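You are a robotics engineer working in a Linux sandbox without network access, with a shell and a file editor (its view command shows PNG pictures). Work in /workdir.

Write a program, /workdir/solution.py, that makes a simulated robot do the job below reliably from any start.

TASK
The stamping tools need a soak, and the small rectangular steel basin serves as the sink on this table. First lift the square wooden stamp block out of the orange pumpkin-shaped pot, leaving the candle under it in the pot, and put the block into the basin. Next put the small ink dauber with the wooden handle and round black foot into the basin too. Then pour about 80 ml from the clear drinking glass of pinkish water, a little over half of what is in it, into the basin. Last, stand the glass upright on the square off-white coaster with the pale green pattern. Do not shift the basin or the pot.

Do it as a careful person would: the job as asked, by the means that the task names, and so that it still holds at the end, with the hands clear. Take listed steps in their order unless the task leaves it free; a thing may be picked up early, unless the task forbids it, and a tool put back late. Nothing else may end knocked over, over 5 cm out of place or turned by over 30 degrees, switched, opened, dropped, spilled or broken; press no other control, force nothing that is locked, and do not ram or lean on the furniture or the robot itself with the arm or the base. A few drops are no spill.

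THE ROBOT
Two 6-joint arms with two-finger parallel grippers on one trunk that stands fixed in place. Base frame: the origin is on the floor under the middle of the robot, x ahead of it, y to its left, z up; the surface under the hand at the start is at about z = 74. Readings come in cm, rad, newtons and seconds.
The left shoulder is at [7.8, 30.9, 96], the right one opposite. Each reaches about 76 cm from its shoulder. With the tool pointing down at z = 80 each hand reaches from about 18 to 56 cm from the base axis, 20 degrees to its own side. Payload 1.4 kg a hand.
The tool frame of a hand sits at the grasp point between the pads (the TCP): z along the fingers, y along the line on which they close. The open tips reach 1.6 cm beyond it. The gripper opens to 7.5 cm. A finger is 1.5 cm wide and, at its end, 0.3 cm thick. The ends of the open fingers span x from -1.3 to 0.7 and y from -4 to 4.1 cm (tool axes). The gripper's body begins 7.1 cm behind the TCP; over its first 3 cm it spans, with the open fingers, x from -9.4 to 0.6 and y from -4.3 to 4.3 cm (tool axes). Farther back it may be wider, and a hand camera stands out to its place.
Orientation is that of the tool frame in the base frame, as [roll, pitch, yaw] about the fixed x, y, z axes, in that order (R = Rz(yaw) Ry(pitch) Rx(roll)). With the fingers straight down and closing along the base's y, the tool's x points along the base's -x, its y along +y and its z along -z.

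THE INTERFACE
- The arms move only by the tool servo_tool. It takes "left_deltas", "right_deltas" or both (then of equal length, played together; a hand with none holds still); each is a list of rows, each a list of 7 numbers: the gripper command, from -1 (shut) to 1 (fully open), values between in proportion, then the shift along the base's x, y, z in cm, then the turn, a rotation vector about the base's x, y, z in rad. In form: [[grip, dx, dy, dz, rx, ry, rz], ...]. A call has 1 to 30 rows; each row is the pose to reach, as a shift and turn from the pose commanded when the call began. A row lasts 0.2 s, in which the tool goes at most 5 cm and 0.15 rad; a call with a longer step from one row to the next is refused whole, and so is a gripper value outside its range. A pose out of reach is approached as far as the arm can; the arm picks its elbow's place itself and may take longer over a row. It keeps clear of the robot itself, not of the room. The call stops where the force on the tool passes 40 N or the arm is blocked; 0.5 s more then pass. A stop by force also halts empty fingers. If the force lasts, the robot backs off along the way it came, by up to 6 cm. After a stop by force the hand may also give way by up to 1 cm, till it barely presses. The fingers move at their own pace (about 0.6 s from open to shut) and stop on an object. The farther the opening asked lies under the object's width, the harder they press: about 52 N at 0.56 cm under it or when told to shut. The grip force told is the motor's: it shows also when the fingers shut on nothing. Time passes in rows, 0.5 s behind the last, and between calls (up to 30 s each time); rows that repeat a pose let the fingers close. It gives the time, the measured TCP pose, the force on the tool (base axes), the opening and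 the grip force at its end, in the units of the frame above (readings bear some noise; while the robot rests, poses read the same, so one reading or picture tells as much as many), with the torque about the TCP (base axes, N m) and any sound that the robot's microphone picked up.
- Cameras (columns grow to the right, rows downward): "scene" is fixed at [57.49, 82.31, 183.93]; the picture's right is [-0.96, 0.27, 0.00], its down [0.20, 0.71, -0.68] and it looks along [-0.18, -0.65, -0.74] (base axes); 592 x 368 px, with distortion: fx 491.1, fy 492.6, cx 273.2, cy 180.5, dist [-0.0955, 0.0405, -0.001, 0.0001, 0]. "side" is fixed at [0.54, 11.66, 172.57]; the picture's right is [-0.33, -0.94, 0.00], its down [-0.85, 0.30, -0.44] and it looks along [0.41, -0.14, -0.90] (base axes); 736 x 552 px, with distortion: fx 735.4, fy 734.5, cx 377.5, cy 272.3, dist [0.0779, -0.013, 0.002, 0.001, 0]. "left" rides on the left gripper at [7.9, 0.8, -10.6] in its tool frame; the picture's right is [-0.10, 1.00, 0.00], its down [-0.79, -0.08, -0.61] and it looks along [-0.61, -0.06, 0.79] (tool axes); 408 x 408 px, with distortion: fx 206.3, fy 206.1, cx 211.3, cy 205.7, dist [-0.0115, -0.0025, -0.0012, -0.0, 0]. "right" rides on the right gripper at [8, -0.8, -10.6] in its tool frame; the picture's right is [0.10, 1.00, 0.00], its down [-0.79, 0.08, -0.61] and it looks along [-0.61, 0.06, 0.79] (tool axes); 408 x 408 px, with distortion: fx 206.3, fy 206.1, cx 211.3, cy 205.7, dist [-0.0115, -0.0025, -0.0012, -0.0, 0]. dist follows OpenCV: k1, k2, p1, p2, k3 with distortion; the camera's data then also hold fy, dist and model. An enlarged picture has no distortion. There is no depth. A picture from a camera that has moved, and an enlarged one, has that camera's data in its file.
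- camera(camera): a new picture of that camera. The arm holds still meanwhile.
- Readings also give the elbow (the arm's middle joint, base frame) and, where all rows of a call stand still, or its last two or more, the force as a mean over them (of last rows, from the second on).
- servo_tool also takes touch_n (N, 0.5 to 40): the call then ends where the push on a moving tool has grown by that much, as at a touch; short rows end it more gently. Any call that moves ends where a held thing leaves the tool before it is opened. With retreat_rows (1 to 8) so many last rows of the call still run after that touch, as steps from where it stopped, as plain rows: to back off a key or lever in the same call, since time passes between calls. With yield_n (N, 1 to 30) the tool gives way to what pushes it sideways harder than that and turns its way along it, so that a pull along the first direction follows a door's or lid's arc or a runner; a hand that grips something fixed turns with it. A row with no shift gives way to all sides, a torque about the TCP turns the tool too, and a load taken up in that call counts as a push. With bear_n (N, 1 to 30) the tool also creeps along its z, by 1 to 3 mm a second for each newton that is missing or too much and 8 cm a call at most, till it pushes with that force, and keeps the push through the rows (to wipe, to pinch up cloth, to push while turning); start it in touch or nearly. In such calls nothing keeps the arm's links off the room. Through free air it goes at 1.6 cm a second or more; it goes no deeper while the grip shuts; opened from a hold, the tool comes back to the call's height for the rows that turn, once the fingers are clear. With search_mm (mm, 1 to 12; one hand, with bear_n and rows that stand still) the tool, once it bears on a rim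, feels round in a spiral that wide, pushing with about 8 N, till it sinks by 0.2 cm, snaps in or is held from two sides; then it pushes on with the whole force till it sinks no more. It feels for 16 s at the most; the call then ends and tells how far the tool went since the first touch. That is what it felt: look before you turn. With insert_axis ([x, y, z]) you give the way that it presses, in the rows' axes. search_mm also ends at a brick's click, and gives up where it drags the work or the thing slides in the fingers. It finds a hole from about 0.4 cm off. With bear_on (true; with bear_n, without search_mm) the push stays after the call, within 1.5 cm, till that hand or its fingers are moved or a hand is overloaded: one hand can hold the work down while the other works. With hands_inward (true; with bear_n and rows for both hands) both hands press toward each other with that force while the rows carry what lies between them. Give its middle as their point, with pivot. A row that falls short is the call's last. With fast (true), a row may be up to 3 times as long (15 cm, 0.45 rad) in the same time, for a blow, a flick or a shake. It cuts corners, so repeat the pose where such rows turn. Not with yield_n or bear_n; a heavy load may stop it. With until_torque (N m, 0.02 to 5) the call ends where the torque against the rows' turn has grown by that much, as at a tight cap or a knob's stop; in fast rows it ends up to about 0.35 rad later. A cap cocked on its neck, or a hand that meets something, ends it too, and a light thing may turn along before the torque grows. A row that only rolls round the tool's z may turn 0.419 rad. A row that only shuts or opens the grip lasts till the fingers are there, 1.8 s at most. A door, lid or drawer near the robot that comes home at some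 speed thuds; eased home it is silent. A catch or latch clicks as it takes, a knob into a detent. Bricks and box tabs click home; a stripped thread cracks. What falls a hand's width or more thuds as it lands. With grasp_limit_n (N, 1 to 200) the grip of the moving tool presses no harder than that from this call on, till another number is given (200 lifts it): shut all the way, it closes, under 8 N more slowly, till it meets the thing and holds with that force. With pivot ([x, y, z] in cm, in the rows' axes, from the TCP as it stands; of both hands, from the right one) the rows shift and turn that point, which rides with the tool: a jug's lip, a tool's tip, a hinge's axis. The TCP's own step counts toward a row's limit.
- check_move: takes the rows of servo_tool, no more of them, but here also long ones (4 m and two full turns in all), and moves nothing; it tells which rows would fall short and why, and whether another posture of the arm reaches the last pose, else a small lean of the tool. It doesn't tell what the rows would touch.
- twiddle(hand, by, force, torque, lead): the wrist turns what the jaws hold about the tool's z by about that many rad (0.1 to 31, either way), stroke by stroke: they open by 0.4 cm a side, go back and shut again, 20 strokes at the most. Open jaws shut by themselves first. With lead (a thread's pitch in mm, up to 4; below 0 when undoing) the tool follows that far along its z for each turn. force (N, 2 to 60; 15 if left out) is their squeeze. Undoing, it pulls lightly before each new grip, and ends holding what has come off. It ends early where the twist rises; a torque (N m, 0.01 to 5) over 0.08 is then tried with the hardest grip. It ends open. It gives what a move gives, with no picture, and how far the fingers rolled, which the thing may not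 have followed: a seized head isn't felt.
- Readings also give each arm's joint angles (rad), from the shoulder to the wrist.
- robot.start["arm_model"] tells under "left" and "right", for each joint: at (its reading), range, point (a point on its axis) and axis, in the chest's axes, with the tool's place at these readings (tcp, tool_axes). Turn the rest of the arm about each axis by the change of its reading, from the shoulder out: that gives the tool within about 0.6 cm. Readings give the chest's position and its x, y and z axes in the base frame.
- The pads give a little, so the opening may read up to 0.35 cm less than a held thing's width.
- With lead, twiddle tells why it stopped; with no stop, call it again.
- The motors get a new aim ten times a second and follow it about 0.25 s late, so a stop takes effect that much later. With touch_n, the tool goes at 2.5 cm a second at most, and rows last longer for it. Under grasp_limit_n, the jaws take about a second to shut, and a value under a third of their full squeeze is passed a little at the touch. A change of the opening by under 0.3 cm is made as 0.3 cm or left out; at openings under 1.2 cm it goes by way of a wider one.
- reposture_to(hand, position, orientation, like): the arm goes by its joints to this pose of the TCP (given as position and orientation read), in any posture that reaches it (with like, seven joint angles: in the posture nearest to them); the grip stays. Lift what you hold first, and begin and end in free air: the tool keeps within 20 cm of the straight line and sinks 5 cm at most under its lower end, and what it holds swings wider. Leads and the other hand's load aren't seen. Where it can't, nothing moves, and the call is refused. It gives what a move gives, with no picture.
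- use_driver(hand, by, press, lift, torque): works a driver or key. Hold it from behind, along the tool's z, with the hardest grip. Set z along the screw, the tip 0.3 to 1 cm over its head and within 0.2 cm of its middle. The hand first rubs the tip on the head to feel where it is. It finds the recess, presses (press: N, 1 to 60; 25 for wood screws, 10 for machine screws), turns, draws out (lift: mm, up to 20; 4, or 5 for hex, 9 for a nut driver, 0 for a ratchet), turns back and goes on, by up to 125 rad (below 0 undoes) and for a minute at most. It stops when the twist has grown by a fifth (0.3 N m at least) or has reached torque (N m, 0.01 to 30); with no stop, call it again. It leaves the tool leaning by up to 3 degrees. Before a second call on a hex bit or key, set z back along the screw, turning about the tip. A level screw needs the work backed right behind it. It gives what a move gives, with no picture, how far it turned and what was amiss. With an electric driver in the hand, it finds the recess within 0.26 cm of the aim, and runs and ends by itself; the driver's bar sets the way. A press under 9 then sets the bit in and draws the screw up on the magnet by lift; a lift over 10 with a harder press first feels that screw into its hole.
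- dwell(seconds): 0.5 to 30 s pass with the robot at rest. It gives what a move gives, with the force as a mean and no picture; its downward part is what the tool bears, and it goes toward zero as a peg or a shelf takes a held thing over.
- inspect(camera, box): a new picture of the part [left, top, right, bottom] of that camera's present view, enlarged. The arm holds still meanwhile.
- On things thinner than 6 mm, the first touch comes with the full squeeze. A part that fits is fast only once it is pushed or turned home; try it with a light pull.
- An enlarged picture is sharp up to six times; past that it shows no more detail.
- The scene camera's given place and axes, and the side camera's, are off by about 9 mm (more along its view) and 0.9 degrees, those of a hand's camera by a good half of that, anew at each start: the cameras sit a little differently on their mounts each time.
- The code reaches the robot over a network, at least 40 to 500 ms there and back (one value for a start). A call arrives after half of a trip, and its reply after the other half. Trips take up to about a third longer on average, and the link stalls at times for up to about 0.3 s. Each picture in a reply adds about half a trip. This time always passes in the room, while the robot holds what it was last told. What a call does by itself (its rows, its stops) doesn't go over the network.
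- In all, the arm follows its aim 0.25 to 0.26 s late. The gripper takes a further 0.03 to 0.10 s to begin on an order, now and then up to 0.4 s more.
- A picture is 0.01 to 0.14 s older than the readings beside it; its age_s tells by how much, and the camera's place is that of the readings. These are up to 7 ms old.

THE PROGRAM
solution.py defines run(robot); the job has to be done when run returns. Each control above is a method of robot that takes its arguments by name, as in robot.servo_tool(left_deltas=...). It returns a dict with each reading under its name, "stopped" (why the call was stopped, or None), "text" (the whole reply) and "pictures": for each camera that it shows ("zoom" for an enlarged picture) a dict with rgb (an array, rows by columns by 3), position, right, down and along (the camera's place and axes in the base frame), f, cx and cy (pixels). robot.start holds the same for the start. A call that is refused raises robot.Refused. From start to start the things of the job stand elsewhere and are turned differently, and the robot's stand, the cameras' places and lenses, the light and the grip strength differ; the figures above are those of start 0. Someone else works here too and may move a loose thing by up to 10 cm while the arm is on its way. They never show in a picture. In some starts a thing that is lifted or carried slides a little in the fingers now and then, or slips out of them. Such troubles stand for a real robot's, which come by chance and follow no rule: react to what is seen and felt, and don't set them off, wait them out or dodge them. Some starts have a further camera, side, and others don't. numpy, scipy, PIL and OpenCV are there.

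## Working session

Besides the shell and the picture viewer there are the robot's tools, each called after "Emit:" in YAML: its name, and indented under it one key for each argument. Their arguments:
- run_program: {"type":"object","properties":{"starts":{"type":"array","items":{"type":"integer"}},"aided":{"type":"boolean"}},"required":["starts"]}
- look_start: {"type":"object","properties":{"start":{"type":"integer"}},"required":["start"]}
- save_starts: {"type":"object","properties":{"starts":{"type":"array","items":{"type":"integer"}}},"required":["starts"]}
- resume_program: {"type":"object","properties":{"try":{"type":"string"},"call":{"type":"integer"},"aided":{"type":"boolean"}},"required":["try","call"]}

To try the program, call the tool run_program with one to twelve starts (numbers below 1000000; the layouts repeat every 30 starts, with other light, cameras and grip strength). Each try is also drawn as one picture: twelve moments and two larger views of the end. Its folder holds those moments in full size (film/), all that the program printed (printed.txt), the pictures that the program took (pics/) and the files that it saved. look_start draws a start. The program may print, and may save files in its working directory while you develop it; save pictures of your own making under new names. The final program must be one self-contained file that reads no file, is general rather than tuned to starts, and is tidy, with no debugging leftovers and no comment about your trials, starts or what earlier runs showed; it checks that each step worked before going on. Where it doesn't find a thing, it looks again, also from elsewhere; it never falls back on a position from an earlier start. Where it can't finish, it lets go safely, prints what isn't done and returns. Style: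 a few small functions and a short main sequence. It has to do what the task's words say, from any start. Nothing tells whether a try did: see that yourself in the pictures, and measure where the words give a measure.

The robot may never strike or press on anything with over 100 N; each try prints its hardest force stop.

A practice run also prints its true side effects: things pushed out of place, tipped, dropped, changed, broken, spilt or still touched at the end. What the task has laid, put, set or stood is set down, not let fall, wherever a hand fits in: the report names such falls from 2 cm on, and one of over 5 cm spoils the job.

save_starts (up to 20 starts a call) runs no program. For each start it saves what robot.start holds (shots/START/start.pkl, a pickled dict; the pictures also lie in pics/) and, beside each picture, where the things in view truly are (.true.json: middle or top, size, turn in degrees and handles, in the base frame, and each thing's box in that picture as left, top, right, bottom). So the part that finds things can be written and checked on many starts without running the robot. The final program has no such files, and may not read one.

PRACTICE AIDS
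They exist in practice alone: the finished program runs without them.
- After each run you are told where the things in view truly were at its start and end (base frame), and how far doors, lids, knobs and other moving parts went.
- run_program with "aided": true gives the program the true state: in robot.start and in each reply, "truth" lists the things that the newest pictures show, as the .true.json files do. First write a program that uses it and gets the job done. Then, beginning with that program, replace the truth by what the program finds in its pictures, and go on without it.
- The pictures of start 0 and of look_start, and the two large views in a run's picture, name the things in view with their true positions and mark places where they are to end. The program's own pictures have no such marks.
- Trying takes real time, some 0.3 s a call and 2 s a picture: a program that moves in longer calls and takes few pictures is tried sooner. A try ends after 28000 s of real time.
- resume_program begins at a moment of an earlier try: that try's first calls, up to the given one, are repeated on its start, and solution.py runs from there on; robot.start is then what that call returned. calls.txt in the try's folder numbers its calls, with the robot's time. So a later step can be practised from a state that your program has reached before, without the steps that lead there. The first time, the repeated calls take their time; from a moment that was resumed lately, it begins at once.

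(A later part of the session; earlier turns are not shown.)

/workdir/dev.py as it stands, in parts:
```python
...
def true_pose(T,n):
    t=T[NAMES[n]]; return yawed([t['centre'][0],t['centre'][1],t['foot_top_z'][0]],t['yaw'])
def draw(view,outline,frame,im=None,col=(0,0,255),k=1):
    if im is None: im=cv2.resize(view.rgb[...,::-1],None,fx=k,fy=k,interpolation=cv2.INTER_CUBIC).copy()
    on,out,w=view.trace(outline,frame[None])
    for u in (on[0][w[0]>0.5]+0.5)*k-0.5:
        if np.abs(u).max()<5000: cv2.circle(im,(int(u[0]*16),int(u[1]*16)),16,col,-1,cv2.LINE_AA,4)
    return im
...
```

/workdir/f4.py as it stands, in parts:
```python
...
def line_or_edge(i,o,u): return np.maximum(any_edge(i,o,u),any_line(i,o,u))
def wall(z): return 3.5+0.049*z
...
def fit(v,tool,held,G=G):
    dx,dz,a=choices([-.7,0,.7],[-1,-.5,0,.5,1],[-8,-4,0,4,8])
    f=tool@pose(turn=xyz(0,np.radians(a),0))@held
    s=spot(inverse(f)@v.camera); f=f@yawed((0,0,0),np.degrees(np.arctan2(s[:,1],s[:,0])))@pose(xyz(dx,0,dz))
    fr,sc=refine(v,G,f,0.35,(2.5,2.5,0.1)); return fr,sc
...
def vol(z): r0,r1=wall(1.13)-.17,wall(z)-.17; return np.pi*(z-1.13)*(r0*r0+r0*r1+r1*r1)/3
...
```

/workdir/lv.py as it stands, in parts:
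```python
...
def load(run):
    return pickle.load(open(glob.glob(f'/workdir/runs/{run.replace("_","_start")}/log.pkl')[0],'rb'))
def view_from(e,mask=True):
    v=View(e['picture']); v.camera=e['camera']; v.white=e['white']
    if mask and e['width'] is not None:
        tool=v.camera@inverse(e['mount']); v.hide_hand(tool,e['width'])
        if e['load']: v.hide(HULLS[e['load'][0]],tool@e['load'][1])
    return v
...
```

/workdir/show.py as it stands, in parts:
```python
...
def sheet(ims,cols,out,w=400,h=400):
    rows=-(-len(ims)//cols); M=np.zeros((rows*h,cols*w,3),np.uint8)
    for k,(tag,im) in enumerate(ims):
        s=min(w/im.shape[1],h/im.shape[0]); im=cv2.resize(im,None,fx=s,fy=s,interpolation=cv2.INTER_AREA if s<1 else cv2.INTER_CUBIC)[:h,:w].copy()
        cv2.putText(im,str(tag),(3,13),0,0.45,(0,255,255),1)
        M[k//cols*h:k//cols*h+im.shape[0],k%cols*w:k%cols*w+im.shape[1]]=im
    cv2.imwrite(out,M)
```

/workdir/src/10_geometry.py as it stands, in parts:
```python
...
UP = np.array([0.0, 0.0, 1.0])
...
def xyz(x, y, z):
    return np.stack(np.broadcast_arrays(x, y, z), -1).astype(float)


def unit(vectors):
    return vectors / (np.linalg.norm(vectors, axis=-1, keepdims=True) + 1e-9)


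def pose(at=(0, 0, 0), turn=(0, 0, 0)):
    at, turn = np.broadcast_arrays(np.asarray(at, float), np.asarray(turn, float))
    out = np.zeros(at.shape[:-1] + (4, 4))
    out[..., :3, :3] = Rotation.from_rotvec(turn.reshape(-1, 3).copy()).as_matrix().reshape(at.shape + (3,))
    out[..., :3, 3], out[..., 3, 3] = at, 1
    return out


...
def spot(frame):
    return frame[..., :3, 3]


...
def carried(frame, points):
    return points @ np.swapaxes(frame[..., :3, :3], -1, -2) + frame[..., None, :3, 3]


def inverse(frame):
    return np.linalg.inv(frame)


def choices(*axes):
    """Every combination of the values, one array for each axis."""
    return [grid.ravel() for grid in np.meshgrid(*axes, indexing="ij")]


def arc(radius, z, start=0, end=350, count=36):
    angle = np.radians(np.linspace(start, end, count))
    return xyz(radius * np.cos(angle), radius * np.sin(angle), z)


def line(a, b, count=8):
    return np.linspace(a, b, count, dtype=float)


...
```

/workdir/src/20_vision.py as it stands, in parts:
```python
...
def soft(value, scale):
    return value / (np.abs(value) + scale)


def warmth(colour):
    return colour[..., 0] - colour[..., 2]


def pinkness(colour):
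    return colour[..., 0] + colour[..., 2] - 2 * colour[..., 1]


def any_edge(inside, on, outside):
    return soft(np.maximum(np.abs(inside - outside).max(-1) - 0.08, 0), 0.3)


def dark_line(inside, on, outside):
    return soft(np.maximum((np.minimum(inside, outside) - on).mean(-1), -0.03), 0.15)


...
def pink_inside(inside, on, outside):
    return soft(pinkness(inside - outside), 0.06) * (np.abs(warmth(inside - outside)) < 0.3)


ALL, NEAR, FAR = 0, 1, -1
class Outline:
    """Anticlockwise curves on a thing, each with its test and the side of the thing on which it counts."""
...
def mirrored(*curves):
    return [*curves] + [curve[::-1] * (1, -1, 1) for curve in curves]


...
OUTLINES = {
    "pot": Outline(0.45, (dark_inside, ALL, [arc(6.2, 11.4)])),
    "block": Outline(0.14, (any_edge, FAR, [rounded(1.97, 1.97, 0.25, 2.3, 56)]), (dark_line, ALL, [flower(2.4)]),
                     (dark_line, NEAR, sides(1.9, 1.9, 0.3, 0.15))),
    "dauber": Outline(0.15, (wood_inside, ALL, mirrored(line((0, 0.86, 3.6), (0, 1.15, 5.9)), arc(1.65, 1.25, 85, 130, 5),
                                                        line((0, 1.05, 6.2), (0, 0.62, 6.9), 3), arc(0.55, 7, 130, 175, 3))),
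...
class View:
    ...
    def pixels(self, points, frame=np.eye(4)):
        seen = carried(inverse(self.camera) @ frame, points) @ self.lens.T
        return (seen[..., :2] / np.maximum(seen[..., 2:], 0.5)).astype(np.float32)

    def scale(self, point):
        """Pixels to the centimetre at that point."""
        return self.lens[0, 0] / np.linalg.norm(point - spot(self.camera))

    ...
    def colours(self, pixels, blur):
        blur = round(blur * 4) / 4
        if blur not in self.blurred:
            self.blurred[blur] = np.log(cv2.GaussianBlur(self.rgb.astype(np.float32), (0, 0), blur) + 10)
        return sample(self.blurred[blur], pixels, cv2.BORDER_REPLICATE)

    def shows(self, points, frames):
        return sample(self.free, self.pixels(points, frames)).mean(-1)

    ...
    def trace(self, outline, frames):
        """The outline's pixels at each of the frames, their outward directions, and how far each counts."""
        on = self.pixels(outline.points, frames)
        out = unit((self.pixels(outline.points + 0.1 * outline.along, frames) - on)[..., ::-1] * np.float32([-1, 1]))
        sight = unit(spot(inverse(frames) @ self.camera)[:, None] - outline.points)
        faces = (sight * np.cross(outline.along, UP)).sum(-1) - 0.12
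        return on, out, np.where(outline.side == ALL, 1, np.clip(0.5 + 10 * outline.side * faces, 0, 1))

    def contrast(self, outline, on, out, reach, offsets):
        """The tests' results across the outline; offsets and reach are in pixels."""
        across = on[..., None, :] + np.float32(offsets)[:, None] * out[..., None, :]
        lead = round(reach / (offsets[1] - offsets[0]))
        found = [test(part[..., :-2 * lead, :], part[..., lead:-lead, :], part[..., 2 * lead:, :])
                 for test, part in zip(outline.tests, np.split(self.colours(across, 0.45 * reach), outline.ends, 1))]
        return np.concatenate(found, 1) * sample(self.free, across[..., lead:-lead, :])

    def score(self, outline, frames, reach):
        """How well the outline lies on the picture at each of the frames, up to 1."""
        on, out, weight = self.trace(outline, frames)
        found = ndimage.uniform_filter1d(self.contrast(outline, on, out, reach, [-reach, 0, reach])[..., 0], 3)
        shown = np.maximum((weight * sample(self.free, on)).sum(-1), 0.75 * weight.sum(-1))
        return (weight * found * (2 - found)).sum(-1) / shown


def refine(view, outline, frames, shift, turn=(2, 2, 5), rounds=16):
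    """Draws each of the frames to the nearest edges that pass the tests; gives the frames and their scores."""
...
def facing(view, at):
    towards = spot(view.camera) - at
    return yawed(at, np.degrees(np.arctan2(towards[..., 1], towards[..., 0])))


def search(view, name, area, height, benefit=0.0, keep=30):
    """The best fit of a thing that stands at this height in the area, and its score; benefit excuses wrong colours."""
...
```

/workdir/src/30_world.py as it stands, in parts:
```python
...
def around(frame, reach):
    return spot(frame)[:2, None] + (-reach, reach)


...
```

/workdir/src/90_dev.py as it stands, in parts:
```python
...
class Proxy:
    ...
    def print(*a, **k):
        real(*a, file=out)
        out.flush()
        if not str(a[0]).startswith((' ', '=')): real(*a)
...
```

View /workdir/v/a.png

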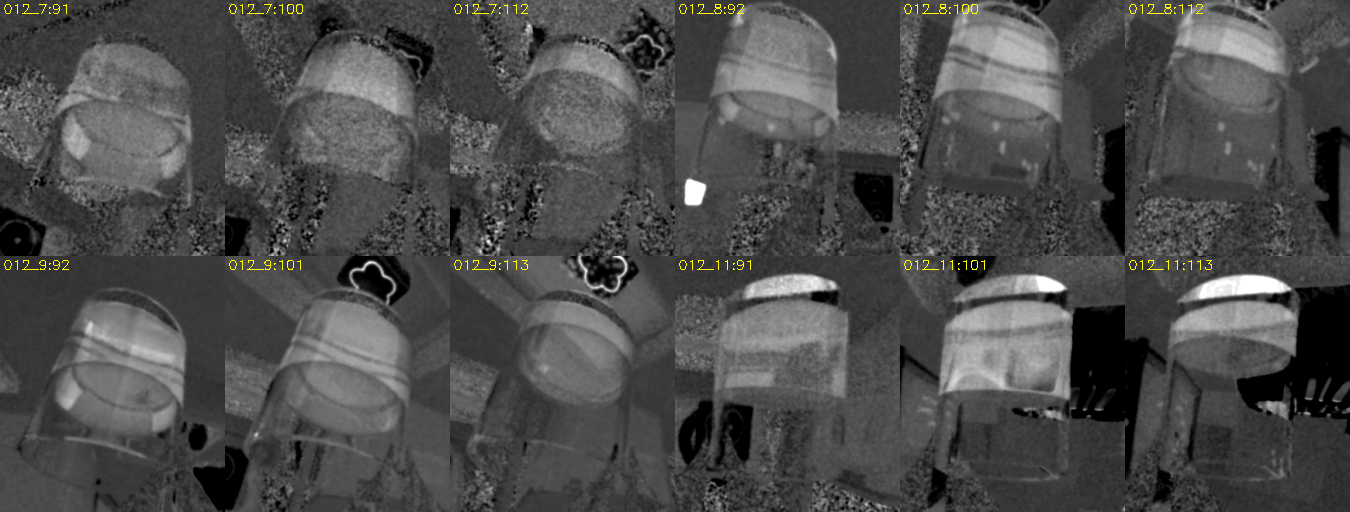

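```bash
cd /workdir && cat > f5.py <<'E'
from f4 import *
def less_pink(i,o,u): return soft(np.clip(pinkness(i-u),-.15,.15),0.05)
def more_pink(i,o,u): return -less_pink(i,o,u)
near,far=arc(1,0,-60,60,25),arc(1,0,125,235,25)
FINE=Outline(0.07,(any_edge,ALL,[near,far])); COARSE=Outline(0.2,(less_pink,ALL,[near[::-1],far]))
def lin(v,O,fr,reach):
    on,out,w=v.trace(O,fr); return v.contrast(O,on,out,reach,[-reach,0,reach])[...,0].mean(1)
def ring2(v,f,zs=np.arange(1.3,7.5,0.04),tilts=(-3,-1.5,0,1.5,3)):
    z,a,b=choices(zs,tilts,tilts); r=wall(z)-0.17
    fr=facing(v,carried(f,xyz(0,0,z)))@pose(turn=np.radians(xyz(a,b,0))); fr[:,:3,:2]*=r[:,None,None]
    sc=v.scale(spot(f)); s1=v.score(FINE,fr,max(1.4,.07*sc)); s2=lin(v,COARSE,fr,max(1.4,.2*sc))
    return zs,[s.reshape(len(zs),-1).max(1) for s in (s1,s2,s1+s2-0.004*(a*a+b*b))]
def best(zs,ss):
    z=zs[np.argmax(ss)]; sec=np.where(abs(zs-z)>.4,ss,-1); return '%.2f %3.0fml (%.2f; %.2f at %.1f)'%(z,vol(z),ss.max(),sec.max(),zs[np.argmax(sec)])
def one(r):
    o=[];ims=[]; prev=None
    for e in load(r):
        if e['picture']['f']<210: continue
        v=view_from(dict(e,load=None)); tool=v.camera@inverse(e['mount'])
        if e['load'] and e['load'][0]=='glass':
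            if prev and e['n']-prev>1 and not e['step'].startswith('check') or e['found']: continue
            fr,sc=fit(v,tool,e['load'][1]); f=fr[np.argmax(sc)]; k='hand '
        elif e['found'] and e['found'][0][0]=='glass':
            v.camera=e['found'][0][3]; f0=facing(v,spot(e['found'][0][1])); fr,sc=refine(v,G,f0@pose(xyz(*choices([-.5,0,.5],[0],[-.5,0,.5]))),0.35,(1.5,1.5,.1)); f=fr[np.argmax(sc)]; k='table'
        else: continue
        zs,S=ring2(v,f); el=np.degrees(np.arcsin(unit(spot(v.camera)-spot(f)-4*UP)[2]))
        o.append('%-6s %3d %s el%3.0f sc %.2f | %s | %s'%(r,e['n'],k,el,sc.max(),best(zs,S[1]),best(zs,S[2])))
        z=zs[np.argmax(S[2])]; im=draw(v,G,f); c=carried(f,np.array([[0,0,z]]))[0]
        for u in v.pixels(arc(wall(z)-.17,0),pose(c)): cv2.circle(im,(int(u[0]+.5),int(u[1]+.5)),1,(0,255,0),-1)
        ims.append((f"{r}:{e['n']}",im))
    return o,ims
if __name__=='__main__':
    I=[]
    for o,ims in Pool(2).imap(one,sys.argv[1:]): print('\n'.join(o)); I+=ims
    pickle.dump(I,open('v/ims.pkl','wb'))
E
time python f5.py 012_7 012_8 012_9 012_11 012_5 012_2 012_12 009_1 009_3 009_5 009_7
```

```text
012_7    7 table el 38 sc 0.65 | 4.78 138ml (0.50; 0.28 at 5.2) | 4.94 145ml (1.02; 0.50 at 4.5)
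012_7   80 table el 46 sc 0.60 | 4.74 137ml (0.55; 0.27 at 5.1) | 4.90 143ml (1.03; 0.39 at 4.5)
012_7   83 table el 49 sc 0.62 | 4.70 135ml (0.47; 0.28 at 4.3) | 4.82 140ml (0.87; 0.39 at 4.4)
012_7   91 hand  el 39 sc 0.82 | 4.66 134ml (0.30; 0.25 at 5.1) | 5.02 148ml (0.70; 0.52 at 2.3)
012_7  100 hand  el 39 sc 0.74 | 4.62 132ml (0.41; 0.38 at 5.1) | 4.98 146ml (0.85; 0.64 at 4.6)
012_7  112 hand  el 39 sc 0.73 | 2.86  64ml (0.49; 0.26 at 3.3) | 2.86  64ml (1.03; 0.48 at 3.3)
012_7  121 hand  el 41 sc 0.77 | 3.02  70ml (0.37; 0.21 at 3.4) | 3.10  73ml (0.78; 0.50 at 2.7)
012_7  131 table el 50 sc 0.61 | 2.74  59ml (0.43; 0.25 at 2.3) | 2.86  64ml (0.90; 0.38 at 2.5)
012_8    7 table el 41 sc 0.59 | 4.74 137ml (0.53; 0.29 at 5.1) | 4.90 143ml (1.04; 0.46 at 4.5)
012_8   81 table el 47 sc 0.59 | 4.74 137ml (0.45; 0.21 at 5.1) | 4.86 142ml (0.91; 0.34 at 4.5)
012_8   84 table el 37 sc 0.74 | 4.58 131ml (0.35; 0.21 at 5.0) | 4.82 140ml (0.47; 0.27 at 5.8)
012_8   92 hand  el 24 sc 0.75 | 4.74 137ml (0.49; 0.21 at 5.1) | 4.90 143ml (0.90; 0.58 at 3.1)
012_8  100 hand  el 23 sc 0.73 | 4.74 137ml (0.46; 0.26 at 5.1) | 4.94 145ml (0.73; 0.53 at 3.1)
012_8  112 hand  el 25 sc 0.64 | 2.74  59ml (0.42; 0.22 at 3.1) | 2.94  67ml (0.68; 0.43 at 2.5)
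012_8  121 hand  el 25 sc 0.68 | 2.78  61ml (0.48; 0.30 at 2.3) | 2.94  67ml (0.98; 0.74 at 1.8)
012_8  131 table el 54 sc 0.63 | 2.66  56ml (0.53; 0.28 at 3.1) | 2.78  61ml (1.10; 0.49 at 2.4)
012_9    7 table el 43 sc 0.69 | 4.82 140ml (0.47; 0.31 at 5.2) | 4.94 145ml (1.07; 0.45 at 4.5)
012_9   81 table el 52 sc 0.62 | 4.66 134ml (0.57; 0.34 at 4.3) | 4.78 138ml (1.11; 0.48 at 4.4)
012_9   84 table el 43 sc 0.70 | 4.70 135ml (0.52; 0.30 at 5.1) | 4.90 143ml (0.94; 0.52 at 4.5)
012_9   92 hand  el 34 sc 0.79 | 4.70 135ml (0.48; 0.20 at 4.3) | 4.78 138ml (0.81; 0.45 at 2.3)
012_9  101 hand  el 34 sc 0.78 | 4.78 138ml (0.50; 0.19 at 5.2) | 4.90 143ml (0.85; 0.41 at 2.6)
012_9  113 hand  el 37 sc 0.76 | 2.26  41ml (0.43; 0.25 at 2.7) | 2.46  49ml (0.94; 0.44 at 2.1)
012_9  122 hand  el 35 sc 0.70 | 2.34  44ml (0.55; 0.31 at 2.7) | 2.50  50ml (1.11; 0.67 at 1.3)
012_9  132 table el 54 sc 0.67 | 2.26  41ml (0.56; 0.33 at 2.7) | 2.34  44ml (1.19; 0.42 at 1.9)
012_11   7 table el 40 sc 0.68 | 4.78 138ml (0.50; 0.25 at 5.2) | 4.94 145ml (0.91; 0.47 at 4.5)
012_11  81 table el 46 sc 0.64 | 4.70 135ml (0.53; 0.23 at 5.1) | 4.90 143ml (0.98; 0.53 at 4.5)
012_11  91 hand  el 12 sc 0.70 | 5.02 148ml (0.42; 0.28 at 3.5) | 4.94 145ml (0.96; 0.45 at 3.5)
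012_11 101 hand  el 11 sc 0.70 | 5.10 151ml (0.45; 0.35 at 4.1) | 5.02 148ml (0.91; 0.49 at 4.0)
012_11 113 hand  el 13 sc 0.73 | 2.66  56ml (0.57; 0.23 at 3.1) | 2.66  56ml (1.20; 0.50 at 2.2)
012_11 122 hand  el 11 sc 0.72 | 2.50  50ml (0.46; 0.18 at 1.9) | 2.54  52ml (0.92; 0.60 at 2.0)
012_11 132 table el 41 sc 0.65 | 2.34  44ml (0.52; 0.24 at 2.7) | 2.50  50ml (1.01; 0.29 at 3.8)
012_5    7 table el 43 sc 0.63 | 4.86 142ml (0.53; 0.31 at 4.5) | 4.94 145ml (1.11; 0.46 at 4.5)
012_5   81 table el 49 sc 0.62 | 4.74 137ml (0.52; 0.31 at 5.1) | 4.90 143ml (1.03; 0.40 at 4.5)
012_5   84 table el 36 sc 0.71 | 4.82 140ml (0.49; 0.17 at 5.2) | 4.94 145ml (0.68; 0.36 at 6.4)
012_5   92 hand  el 23 sc 0.75 | 4.82 140ml (0.37; 0.32 at 1.3) | 4.94 145ml (1.05; 0.61 at 4.5)
012_5  101 hand  el 20 sc 0.75 | 4.90 143ml (0.55; 0.25 at 2.5) | 4.98 146ml (1.08; 0.57 at 3.0)
012_5  113 hand  el 23 sc 0.75 | 2.34  44ml (0.52; 0.30 at 1.3) | 2.42  47ml (1.04; 0.60 at 1.3)
012_5  121 hand  el 21 sc 0.72 | 2.26  41ml (0.56; 0.39 at 6.6) | 2.42  47ml (1.01; 0.66 at 1.6)
012_5  131 table el 50 sc 0.65 | 2.14  37ml (0.47; 0.27 at 2.5) | 2.18  38ml (0.98; 0.40 at 2.6)
012_2    7 table el 35 sc 0.51 | 4.90 143ml (0.27; 0.19 at 5.3) | 4.94 145ml (0.49; 0.22 at 4.5)
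012_2   97 table el 45 sc 0.65 | 4.74 137ml (0.53; 0.31 at 5.1) | 4.90 143ml (0.94; 0.37 at 4.5)
012_2  100 table el 17 sc 0.34 | 7.26 241ml (0.21; 0.12 at 6.9) | 7.42 248ml (0.66; 0.46 at 7.0)
012_12   7 table el 40 sc 0.67 | 4.74 137ml (0.52; 0.33 at 5.1) | 4.90 143ml (1.06; 0.48 at 4.5)
012_12  80 table el 41 sc 0.64 | 4.78 138ml (0.51; 0.34 at 4.4) | 4.90 143ml (1.06; 0.66 at 4.5)
012_12  83 table el 39 sc 0.64 | 4.74 137ml (0.46; 0.27 at 4.3) | 4.90 143ml (0.96; 0.64 at 4.5)
009_1    7 table el 47 sc 0.63 | 4.74 137ml (0.60; 0.38 at 5.1) | 4.90 143ml (1.24; 0.56 at 4.5)
009_1   84 table el 44 sc 0.65 | 4.70 135ml (0.50; 0.24 at 5.1) | 4.86 142ml (1.07; 0.47 at 4.5)
009_1   88 table el 38 sc 0.63 | 4.86 142ml (0.47; 0.25 at 4.5) | 4.94 145ml (0.96; 0.51 at 4.5)
009_1   98 hand  el 29 sc 0.73 | 4.74 137ml (0.51; 0.22 at 7.5) | 4.82 140ml (0.87; 0.65 at 7.5)
009_1  112 hand  el 28 sc 0.71 | 4.90 143ml (0.58; 0.28 at 2.9) | 4.98 146ml (1.21; 0.68 at 2.9)
009_1  117 hand  el  9 sc 0.74 | 5.38 163ml (0.46; 0.42 at 4.9) | 5.22 156ml (0.73; 0.55 at 4.8)
009_1  120 hand  el -7 sc 0.75 | 4.34 121ml (0.19; 0.17 at 1.3) | 4.38 123ml (0.53; 0.48 at 6.4)
009_1  124 hand  el 31 sc 0.73 | 2.50  50ml (0.49; 0.25 at 2.9) | 2.66  56ml (0.99; 0.43 at 2.3)
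009_1  144 table el 38 sc 0.66 | 2.38  46ml (0.50; 0.15 at 2.0) | 2.54  52ml (0.94; 0.48 at 2.1)
009_3    7 table el 41 sc 0.64 | 4.74 137ml (0.55; 0.34 at 5.1) | 4.90 143ml (1.15; 0.48 at 4.5)
009_3   87 table el 38 sc 0.60 | 4.78 138ml (0.54; 0.26 at 5.2) | 4.94 145ml (1.07; 0.57 at 4.5)
009_3   90 table el 48 sc 0.71 | 4.66 134ml (0.52; 0.32 at 4.3) | 4.86 142ml (1.00; 0.56 at 4.5)
009_3   99 hand  el 38 sc 0.84 | 4.58 131ml (0.41; 0.38 at 5.0) | 5.02 148ml (0.87; 0.72 at 4.6)
009_3  112 hand  el 38 sc 0.79 | 4.74 137ml (0.49; 0.21 at 5.1) | 4.90 143ml (1.02; 0.67 at 4.5)
009_3  118 hand  el 44 sc 0.88 | 4.86 142ml (0.40; 0.27 at 5.3) | 5.02 148ml (0.78; 0.56 at 4.6)
009_3  121 hand  el 29 sc 0.84 | 5.66 174ml (0.12; 0.12 at 3.5) | 1.62  18ml (0.29; 0.27 at 2.4)
009_3  125 hand  el 45 sc 0.80 | 2.86  64ml (0.33; 0.31 at 3.3) | 3.18  76ml (0.80; 0.61 at 1.4)
009_3  143 table el 50 sc 0.58 | 2.50  50ml (0.50; 0.25 at 2.9) | 2.66  56ml (0.89; 0.52 at 2.3)
009_5    7 table el 43 sc 0.63 | 4.82 140ml (0.55; 0.30 at 5.2) | 4.94 145ml (1.12; 0.43 at 4.5)
009_5   83 table el 33 sc 0.65 | 4.78 138ml (0.53; 0.17 at 5.2) | 4.90 143ml (0.76; 0.33 at 6.9)
009_5   87 table el 34 sc 0.71 | 4.82 140ml (0.49; 0.15 at 4.4) | 4.94 145ml (0.76; 0.33 at 6.5)
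009_5   97 hand  el 21 sc 0.68 | 4.82 140ml (0.36; 0.35 at 1.3) | 4.90 143ml (1.10; 0.56 at 4.5)
009_7    7 table el 38 sc 0.65 | 4.78 138ml (0.49; 0.28 at 5.2) | 4.94 145ml (1.01; 0.51 at 4.5)
real	0m13.292s
user	0m24.477s
sys	0m0.974s
```

```bash
cd /workdir && cat > f6.py <<'E'
from f4 import *
old=OUTLINES['glass']
V={'old':old,'walls':G,
 'hyb':Outline(0.12,(lambda i,o,u:np.maximum(dark_line(i,o,u),0.7*line_or_edge(i,o,u)),ALL,[arc(3.85,9.1,0,352,45)]),(any_edge,ALL,[arc(3.47,0.05,-72,72,16)]),
   (lambda i,o,u:0.5*(any_edge(i,o,u)+pink_inside(i,o,u)),ALL,[arc(3.4,1.13,-60,60,20)]),(line_or_edge,ALL,mirrored(line((0.85,3.83,8.6),(0.78,3.46,1),10))))}
def one(r):
    o=[]
    for e in load(r):
        if not any(f[0]=='glass' for f in e['found']) or 'dye cup' not in e['truth'] or e['truth']['dye cup']['tilt']>3: continue
        if not ('glass' in e['step'] or e['n']<10 or e['n']>125): continue
        v=view_from(e); t=true_pose(e['truth'],'glass'); s=f"{r:6s} {e['n']:3d} {'Z' if v.lens[0,0]>210 else ' '} vis {v.shows(old.points,t):.1f}"
        for k,O in V.items():
            OUTLINES['glass']=O
            f,sc=search(v,'glass',around(t,3.5),spot(t)[2],0.8); g,sg=search(v,'glass',around(t,13),spot(t)[2])
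            w=max(search(v,'glass',around(pose(d)@t,3),spot(t)[2],0.8)[1] for d in ((0,9,0),(0,-9,0),(8,0,0)))
            s+=' | %.2f %.2f%s w%.2f %4.1f %4.1f %4.1f'%(sc,sg,' ' if np.linalg.norm(spot(g)-spot(f))<1 else '*',w,*(spot(f)-spot(t)))
        o.append(s)
    return o
if __name__=='__main__':
    for o in Pool(2).imap(one,sys.argv[1:]): print('\n'.join(o))
E
time python f6.py 012_7 012_8 012_11 012_5 012_2 012_12 009_1 009_2; python lv.py v/a.png 012_10:49,50,52,53 012_5:53,56
```

```text
012_7    3   vis 1.0 | 0.36 0.36  w0.06 -0.3 -2.6 -0.1 | 0.47 0.47  w0.46 -0.4 -2.5 -0.2 | 0.47 0.47  w0.43 -0.5 -2.4 -0.2
012_7    7 Z vis 1.0 | 0.63 0.63  w0.04  0.2 -1.9  0.4 | 0.64 0.63  w0.23 -0.4 -1.6  0.7 | 0.67 0.67  w0.20 -0.4 -1.6  0.7
012_7   79   vis 1.0 | 0.25 0.25* w0.03 -1.4 -2.0  0.8 | 0.54 0.54  w0.42 -0.4 -0.0 -0.9 | 0.51 0.51  w0.37 -0.8 -0.4 -0.6
012_7   80 Z vis 1.0 | 0.39 0.38  w0.04  0.6 -1.0 -0.2 | 0.61 0.59  w0.39  0.5 -1.0 -0.3 | 0.60 0.58  w0.39  0.5 -1.0 -0.3
012_7   82   vis 0.9 | 0.46 0.45  w0.05  0.8 -1.4  0.3 | 0.61 0.61  w0.41  0.9 -1.2  0.2 | 0.54 0.54  w0.36  0.8 -1.3  0.2
012_7   83 Z vis 0.9 | 0.51 0.53  w0.10  0.8 -1.4  0.3 | 0.66 0.60  w0.37  0.8 -1.2  0.2 | 0.62 0.59  w0.35  0.8 -1.2  0.3
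012_7  130   vis 1.0 | 0.62 0.59  w0.02  0.3 -1.1  0.0 | 0.55 0.55  w0.32  0.2 -1.1  0.0 | 0.53 0.53  w0.27  0.1 -1.1  0.1
012_7  131 Z vis 1.0 | 0.82 0.83  w0.03  0.2 -1.1  0.1 | 0.62 0.60  w0.29  0.1 -1.1  0.1 | 0.66 0.65  w0.27  0.0 -1.2  0.2
012_8    3   vis 1.0 | 0.38 0.38  w0.30  1.9 -0.7  1.2 | 0.41 0.41  w0.31  2.0 -0.3  1.0 | 0.42 0.42  w0.35  1.9 -0.3  1.1
012_8    7 Z vis 1.0 | 0.64 0.63  w0.10  0.7 -0.4  0.7 | 0.60 0.59  w0.17  0.3 -0.1  1.0 | 0.62 0.65  w0.18  0.4 -0.1  0.9
012_8   80   vis 1.0 | 0.53 0.52  w0.00  0.7 -1.3  0.1 | 0.51 0.51  w0.51  0.5 -1.2  0.2 | 0.49 0.49  w0.41  0.5 -1.2  0.2
012_8   81 Z vis 1.0 | 0.63 0.63  w0.05  0.6 -1.2  0.2 | 0.61 0.57  w0.43  0.6 -1.2  0.2 | 0.62 0.57  w0.37  0.5 -1.3  0.2
012_8   83   vis 1.0 | 0.26 0.18  w0.05  1.2 -0.1  0.4 | 0.65 0.65  w0.35  0.9 -0.2  0.4 | 0.59 0.56  w0.32  0.9 -0.2  0.4
012_8   84 Z vis 1.0 | 0.30 0.24  w0.06  1.1 -0.1  0.4 | 0.75 0.72  w0.33  0.9 -0.3  0.3 | 0.67 0.67  w0.28  0.9 -0.2  0.3
012_8  130   vis 1.0 | 0.72 0.67  w0.06  0.9 -0.4 -0.3 | 0.55 0.54  w0.27  0.9 -0.2 -0.2 | 0.53 0.52  w0.21  0.9 -0.2 -0.2
012_8  131 Z vis 1.0 | 0.80 0.76  w0.10  0.9 -0.4 -0.2 | 0.64 0.61  w0.27  0.9 -0.2 -0.2 | 0.66 0.60  w0.23  0.8 -0.3 -0.2
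012_11   3   vis 1.0 | 0.20 0.20  w0.08  0.5  0.2 -0.0 | 0.50 0.50  w0.52  0.2 -0.2 -0.2 | 0.50 0.50  w0.45  0.1 -0.1 -0.2
012_11   7 Z vis 1.0 | 0.44 0.44  w0.09  0.6  0.4  0.1 | 0.69 0.68  w0.39  0.3  0.4  0.2 | 0.72 0.72  w0.36  0.2  0.4  0.2
012_11  80   vis 1.0 | 0.36 0.36  w0.01  0.3 -0.4  0.5 | 0.57 0.57  w0.50  0.6 -0.6 -0.0 | 0.56 0.55  w0.43  0.5 -0.6  0.0
012_11  81 Z vis 1.0 | 0.60 0.58  w0.11  0.5 -0.4  0.3 | 0.64 0.62  w0.40  0.5 -0.3  0.1 | 0.66 0.65  w0.39  0.3 -0.3  0.2
012_11  83   vis 0.9 | -0.01 0.04* w0.02 -2.3  1.5  0.5 | 0.54 0.51* w0.49  0.3 -0.2 -0.1 | 0.48 0.42* w0.42  0.3 -0.2 -0.1
012_11 131   vis 1.0 | 0.52 0.51  w-0.01  0.5 -0.4 -0.1 | 0.57 0.57  w0.27  0.4 -0.5 -0.1 | 0.57 0.57  w0.24  0.3 -0.5 -0.1
012_11 132 Z vis 1.0 | 0.67 0.70  w0.04  0.5 -0.3 -0.1 | 0.65 0.63  w0.28  0.4 -0.5 -0.0 | 0.68 0.66  w0.26  0.3 -0.5  0.0
012_5    3   vis 1.0 | 0.45 0.45  w0.04 -1.8 -4.2 -0.9 | 0.45 0.45  w0.29 -2.2 -4.1 -0.8 | 0.46 0.46  w0.26 -2.2 -4.0 -0.8
012_5    7 Z vis 1.0 | 0.69 0.68  w0.09 -0.0 -3.1  0.5 | 0.65 0.64  w0.15 -0.5 -2.9  0.8 | 0.67 0.69  w0.14 -0.5 -2.9  0.8
012_5   80   vis 1.0 | 0.66 0.64  w0.03 -0.1  1.1  0.2 | 0.53 0.52  w0.42 -0.4  1.0  0.3 | 0.53 0.53  w0.37 -0.4  1.0  0.4
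012_5   81 Z vis 1.0 | 0.72 0.71  w0.05 -0.2  1.1  0.3 | 0.63 0.61  w0.32 -0.4  1.0  0.4 | 0.65 0.65  w0.31 -0.5  1.0  0.4
012_5   83   vis 0.8 | 0.34 0.09  w0.01  0.8 -0.9 -0.6 | 0.57 0.56  w0.36  0.6 -0.8 -0.8 | 0.54 0.43* w0.31  0.6 -0.8 -0.8
012_5   84 Z vis 0.8 | 0.37 0.17  w0.08  0.8 -0.8 -0.5 | 0.63 0.57  w0.37  0.7 -0.8 -0.8 | 0.64 0.47  w0.34  0.7 -0.8 -0.8
012_5  130   vis 1.0 | 0.56 0.53  w0.01  0.1 -0.4  0.1 | 0.56 0.47  w0.34  0.2 -0.5  0.1 | 0.54 0.39  w0.29  0.1 -0.6  0.1
012_5  131 Z vis 1.0 | 0.65 0.62  w0.13  0.1 -0.4  0.1 | 0.65 0.64  w0.31  0.1 -0.5  0.1 | 0.66 0.65  w0.27  0.0 -0.6  0.2
012_2    3   vis 0.2 | 0.38 0.38  w0.32  2.7 -2.3 -0.1 | 0.38 0.38  w0.33  1.6 -2.1  0.2 | 0.42 0.42  w0.37  1.5 -2.1  0.3
012_2    7 Z vis 0.2 | 0.52 0.52  w0.07  0.8 -2.0  0.2 | 0.51 0.50  w0.16  0.1 -1.8  0.5 | 0.56 0.55  w0.14  0.2 -1.9  0.5
012_2   96   vis 1.0 | 0.38 0.38  w-0.01  0.1 -0.3 -0.4 | 0.57 0.57  w0.51  0.1 -0.3 -0.5 | 0.56 0.56  w0.44 -0.0 -0.3 -0.4
012_2   97 Z vis 1.0 | 0.54 0.54  w0.09  0.2 -0.1 -0.1 | 0.65 0.62  w0.46  0.0 -0.1 -0.1 | 0.66 0.68  w0.40 -0.1 -0.1 -0.0
012_2   99   vis 0.9 | 0.15 0.28* w0.14  0.1 -0.5  0.0 | 0.53 0.55* w0.55  0.0 -0.2  0.4 | 0.49 0.50* w0.49  3.9  1.6 -0.0
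012_2  100 Z vis 0.5 | 0.02 0.18* w0.09 -0.1 -1.5 -0.3 | 0.37 0.62* w0.62  1.8  0.6  0.2 | 0.31 0.53* w0.55  0.0  1.9 -0.3
012_12   3   vis 0.7 | 0.45 0.45  w0.03 -0.1 -0.1 -0.9 | 0.56 0.56  w0.28 -0.8  0.3 -0.4 | 0.57 0.57  w0.24 -0.9  0.3 -0.4
012_12   7 Z vis 0.7 | 0.67 0.67  w0.07 -0.4 -0.6 -0.5 | 0.68 0.67  w0.25 -0.9 -0.3 -0.1 | 0.72 0.72  w0.21 -0.9 -0.3 -0.1
012_12  79   vis 1.0 | 0.61 0.61  w0.01  1.5 -0.5  0.6 | 0.51 0.51  w0.32  1.6 -0.4  0.5 | 0.51 0.51  w0.27  1.4 -0.4  0.6
012_12  80 Z vis 1.0 | 0.76 0.75  w0.03  1.5 -0.5  0.7 | 0.64 0.62  w0.24  1.4 -0.5  0.7 | 0.67 0.65  w0.25  1.2 -0.4  0.8
012_12  82   vis 1.0 | 0.59 0.63  w0.05  0.6 -0.7 -0.3 | 0.60 0.59  w0.27  0.6 -0.7 -0.3 | 0.58 0.57  w0.22  0.4 -0.6 -0.2
012_12  83 Z vis 1.0 | 0.62 0.64  w0.06  0.6 -0.7 -0.2 | 0.67 0.63  w0.26  0.5 -0.7 -0.2 | 0.62 0.62  w0.23  0.5 -0.5 -0.2
009_1    3   vis 1.0 | 0.68 0.68  w0.11  1.2  1.8  0.1 | 0.57 0.57  w0.37  0.9  1.9  0.3 | 0.58 0.58  w0.30  0.8  2.0  0.4
009_1    7 Z vis 1.0 | 0.87 0.86  w0.16 -0.1  0.6  0.1 | 0.67 0.66  w0.31 -0.4  0.8  0.3 | 0.71 0.70  w0.31 -0.5  0.7  0.3
009_1   83   vis 1.0 | 0.58 0.56  w0.04  0.6 -1.7  0.2 | 0.61 0.61  w0.53  0.5 -1.8  0.3 | 0.61 0.61  w0.45  0.4 -1.8  0.3
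009_1   84 Z vis 1.0 | 0.66 0.67  w0.08  0.6 -1.6  0.2 | 0.66 0.62  w0.43  0.4 -1.7  0.3 | 0.67 0.64  w0.41  0.3 -1.7  0.4
009_1   87   vis 1.0 | 0.36 0.28  w0.16  0.3 -0.5  0.2 | 0.60 0.60  w0.42  0.3 -0.5 -0.1 | 0.62 0.62  w0.37  0.2 -0.5 -0.1
009_1   88 Z vis 1.0 | 0.42 0.32  w0.23  0.3 -0.5  0.2 | 0.65 0.61  w0.41  0.3 -0.5 -0.1 | 0.67 0.64  w0.39  0.2 -0.5 -0.1
009_1  143   vis 1.0 | 0.71 0.67  w0.05  0.3 -0.2 -0.0 | 0.60 0.60  w0.24  0.3 -0.2 -0.1 | 0.60 0.60  w0.20  0.2 -0.2 -0.0
009_1  144 Z vis 1.0 | 0.78 0.79  w0.08  0.3 -0.2 -0.0 | 0.67 0.67  w0.23  0.2 -0.2  0.0 | 0.70 0.67  w0.21  0.1 -0.1  0.0
009_2    3   vis 0.2 | 0.35 0.35  w0.30  2.8 -2.3 -0.2 | 0.37 0.37  w0.31  1.6 -2.1  0.2 | 0.41 0.41  w0.35  1.6 -2.2  0.2
009_2    7 Z vis 0.1 | 0.52 0.52  w0.09  0.9 -2.1  0.3 | 0.50 0.50  w0.16  0.1 -1.9  0.6 | 0.55 0.55  w0.14  0.1 -1.9  0.6
real	1m0.679s
user	1m48.116s
sys	0m0.565s
```

View /workdir/v/a.png

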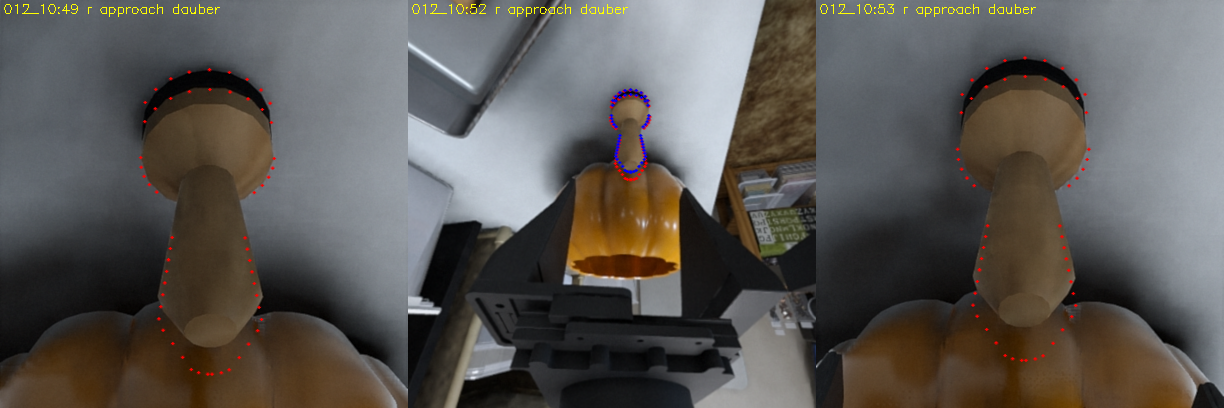

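```bash
cd /workdir && cat > f7.py <<'E'
from lv import *
from scipy.optimize import least_squares
e=[e for e in load('012_10') if e['n']==53][0]; v=view_from(e,False); t=true_pose(e['truth'],'dauber'); f0=facing(v,spot(t))
def pix(pts,f):
    s=carried(inverse(v.camera)@f,np.array(pts,float))@v.lens.T; return s[:,:2]/s[:,2:]
def res(p):
    f=f0@pose(p[:3]); z1,z2,rt,zw,rw,zn,rn=p[3:]
    P=[(1.68,0,0),(1.68,0,z1),(1.68,0,z2),(0,0,7),(0,rt,7),(0,-rt,7),(0,rw,zw),(0,-rw,zw),(0,rn,zn),(0,-rn,zn),(0,1.68,z2),(0,-1.68,z2)]
    U=np.array([(1025,58),(1025,75),(1025,90),(1026,310),(999,310),(1053,310),(974,280),(1075,280),(1003,160),(1046,160),(962,135),(1087,135)])-(816,0)
    q=pix(P,f); 
    if q[4,0]>q[5,0]: U[4:]=U[[5,4,7,6,9,8,11,10]]
    return (q-U).ravel()
r=least_squares(res,[0,0,0,.6,1.2,.6,6,1.1,2,.6]); print(r.x,np.sqrt((r.fun**2).mean()),unit(spot(v.camera)-spot(t)))
ims=[]
for run,n in (('012_5',52),('012_7',49),('012_8',53),('012_9',53),('012_11',53),('012_10',49)):
    L=[e for e in load(run) if e['picture']['f']>210 and e['step']=='approach dauber']; e=L[-1]
    ims.append((f"{run}:{e['n']}",e['picture']['rgb'][30:380,100:310,::-1]))
sheet(ims,6,'v/a.png',210,350)
E
python f7.py
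```

```text
[-2.49 -0.21 -1.41  0.68  1.    0.65  6.08  1.24  1.86  0.59] 2.5628139770223366 [-0.13 -0.54  0.83]
```

View /workdir/v/a.png

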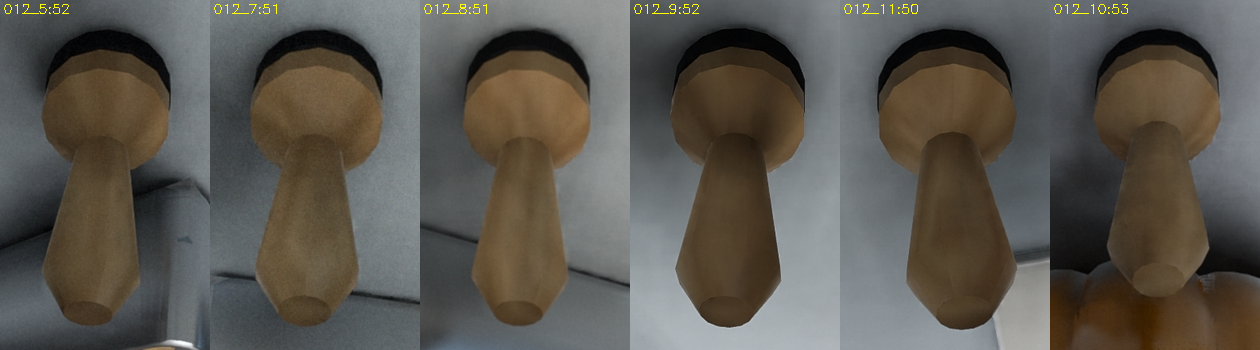

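```bash
cd /workdir && cat > f7.py <<'E'
from lv import *
from scipy.optimize import minimize
def wood2(i,o,u): return soft(np.abs(warmth(u)-0.65)-np.abs(warmth(i)-0.65),0.25)
def mk(p,detail=0.15):
    z1,z2,rt,zw,rw,rn,rc=p
    return Outline(detail,(wood2,ALL,mirrored(line((0,rn,3.4),(0,rw-.03,zw-.15)),arc(rc,z2,85,125,4),line((0,rw-.1,zw+.15),(0,rt+.05,6.9),3),arc(rt,7,125,172,3))),
        (any_edge,ALL,[arc(rc,z1,-65,65,9)]),(dark_inside,ALL,[arc(1.68,0,-65,65,9)]))
D=[]
for run in ('012_5','012_7','012_8','012_9','012_11','012_10'):
    for e in [e for e in load(run) if e['picture']['f']>210 and e['step']=='approach dauber'][:2]:
        v=view_from(e); v.camera=e['found'][0][3]; f=e['found'][0][1]
        if run=='012_10': f=pose((0,1,0))@f
        D.append((v,facing(v,spot(f)),run,e))
def fitall(O):
    out=[]
    for v,f,run,e in D:
        s=unit(spot(v.camera)-spot(f)); fr,sc=refine(v,O,pose(np.outer([-2,-1,0,1],s))@f,0.35,(1,1,0.1)); out.append((fr[np.argmax(sc)],sc.max()))
    return out
p=np.array([.66,1.1,.62,6.0,1.2,.8,1.65])
for it in range(2):
  for k in range(7):
    c=[]
    for d in (-2,-1,0,1,2):
        q=p.copy(); q[k]+=d*[.06,.12,.04,.12,.04,.04,.03][k]; c.append((np.mean([s for f,s in fitall(mk(q,0.06))]),tuple(q)))
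    p=np.array(max(c)[1])
  print(p,max(c)[0])
O=mk(p); ims=[]
for (f,s),(g,s0),(v,f0,run,e) in zip(fitall(O),fitall(OUTLINES['dauber']),D):
    t=spot(true_pose(e['truth'],'dauber')); print(run,e['n'],'%.2f %.2f'%(s,s0),spot(f)-t,spot(g)-t,np.median(warmth(v.colours(v.pixels(line((0,0,2),(0,0,6.5)),f),1))).round(2),warmth(v.white).round(2)); ims.append((run,draw(v,O,f)[30:380,100:310]))
sheet(ims[1::2],6,'v/a.png',210,350)
E
time python f7.py
```

```text
[0.6  1.34 0.66 5.88 1.24 0.84 1.68] 0.8561883741376124
[0.66 1.34 0.62 6.   1.24 0.88 1.68] 0.8591144640860944
012_5 49 0.91 0.88 [ 0.3  -1.09 -0.08] [ 0.22 -1.18  0.15] 0.48 -0.07
012_5 52 0.91 0.89 [ 0.54 -1.3  -0.02] [ 0.51 -1.37  0.13] 0.52 -0.06
012_7 48 0.90 0.88 [ 0.23 -0.56 -0.23] [ 0.16 -0.59 -0.02] 0.5 -0.05
012_7 51 0.91 0.89 [ 1.03 -1.18 -0.33] [ 0.94 -1.22 -0.14] 0.45 -0.06
012_8 48 0.91 0.89 [ 1.5  -0.34 -0.29] [ 1.4  -0.37 -0.07] 0.51 -0.01
012_8 51 0.91 0.89 [ 1.29 -0.08 -0.35] [ 1.21 -0.11 -0.19] 0.5 -0.01
012_9 49 0.91 0.88 [-0.11  0.59 -0.1 ] [-0.17  0.52  0.13] 0.55 -0.07
012_9 52 0.91 0.89 [ 0.44  0.71 -0.32] [ 0.35  0.64 -0.13] 0.54 -0.07
012_11 47 0.91 0.89 [ 0.03 -0.69  0.26] [-0.01 -0.61  0.47] 0.53 -0.08
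012_11 50 0.91 0.89 [ 0.83 -0.4  -0.29] [ 0.77 -0.32 -0.1 ] 0.54 -0.08
012_10 49 0.78 0.71 [-0.08  2.75  0.61] [-0.31  1.67  2.01] 0.53 -0.09
012_10 53 0.83 0.67 [ 0.38  2.1  -0.89] [0.18 1.25 0.44] 0.52 -0.08
real	0m12.905s
user	0m12.751s
sys	0m0.132s
```

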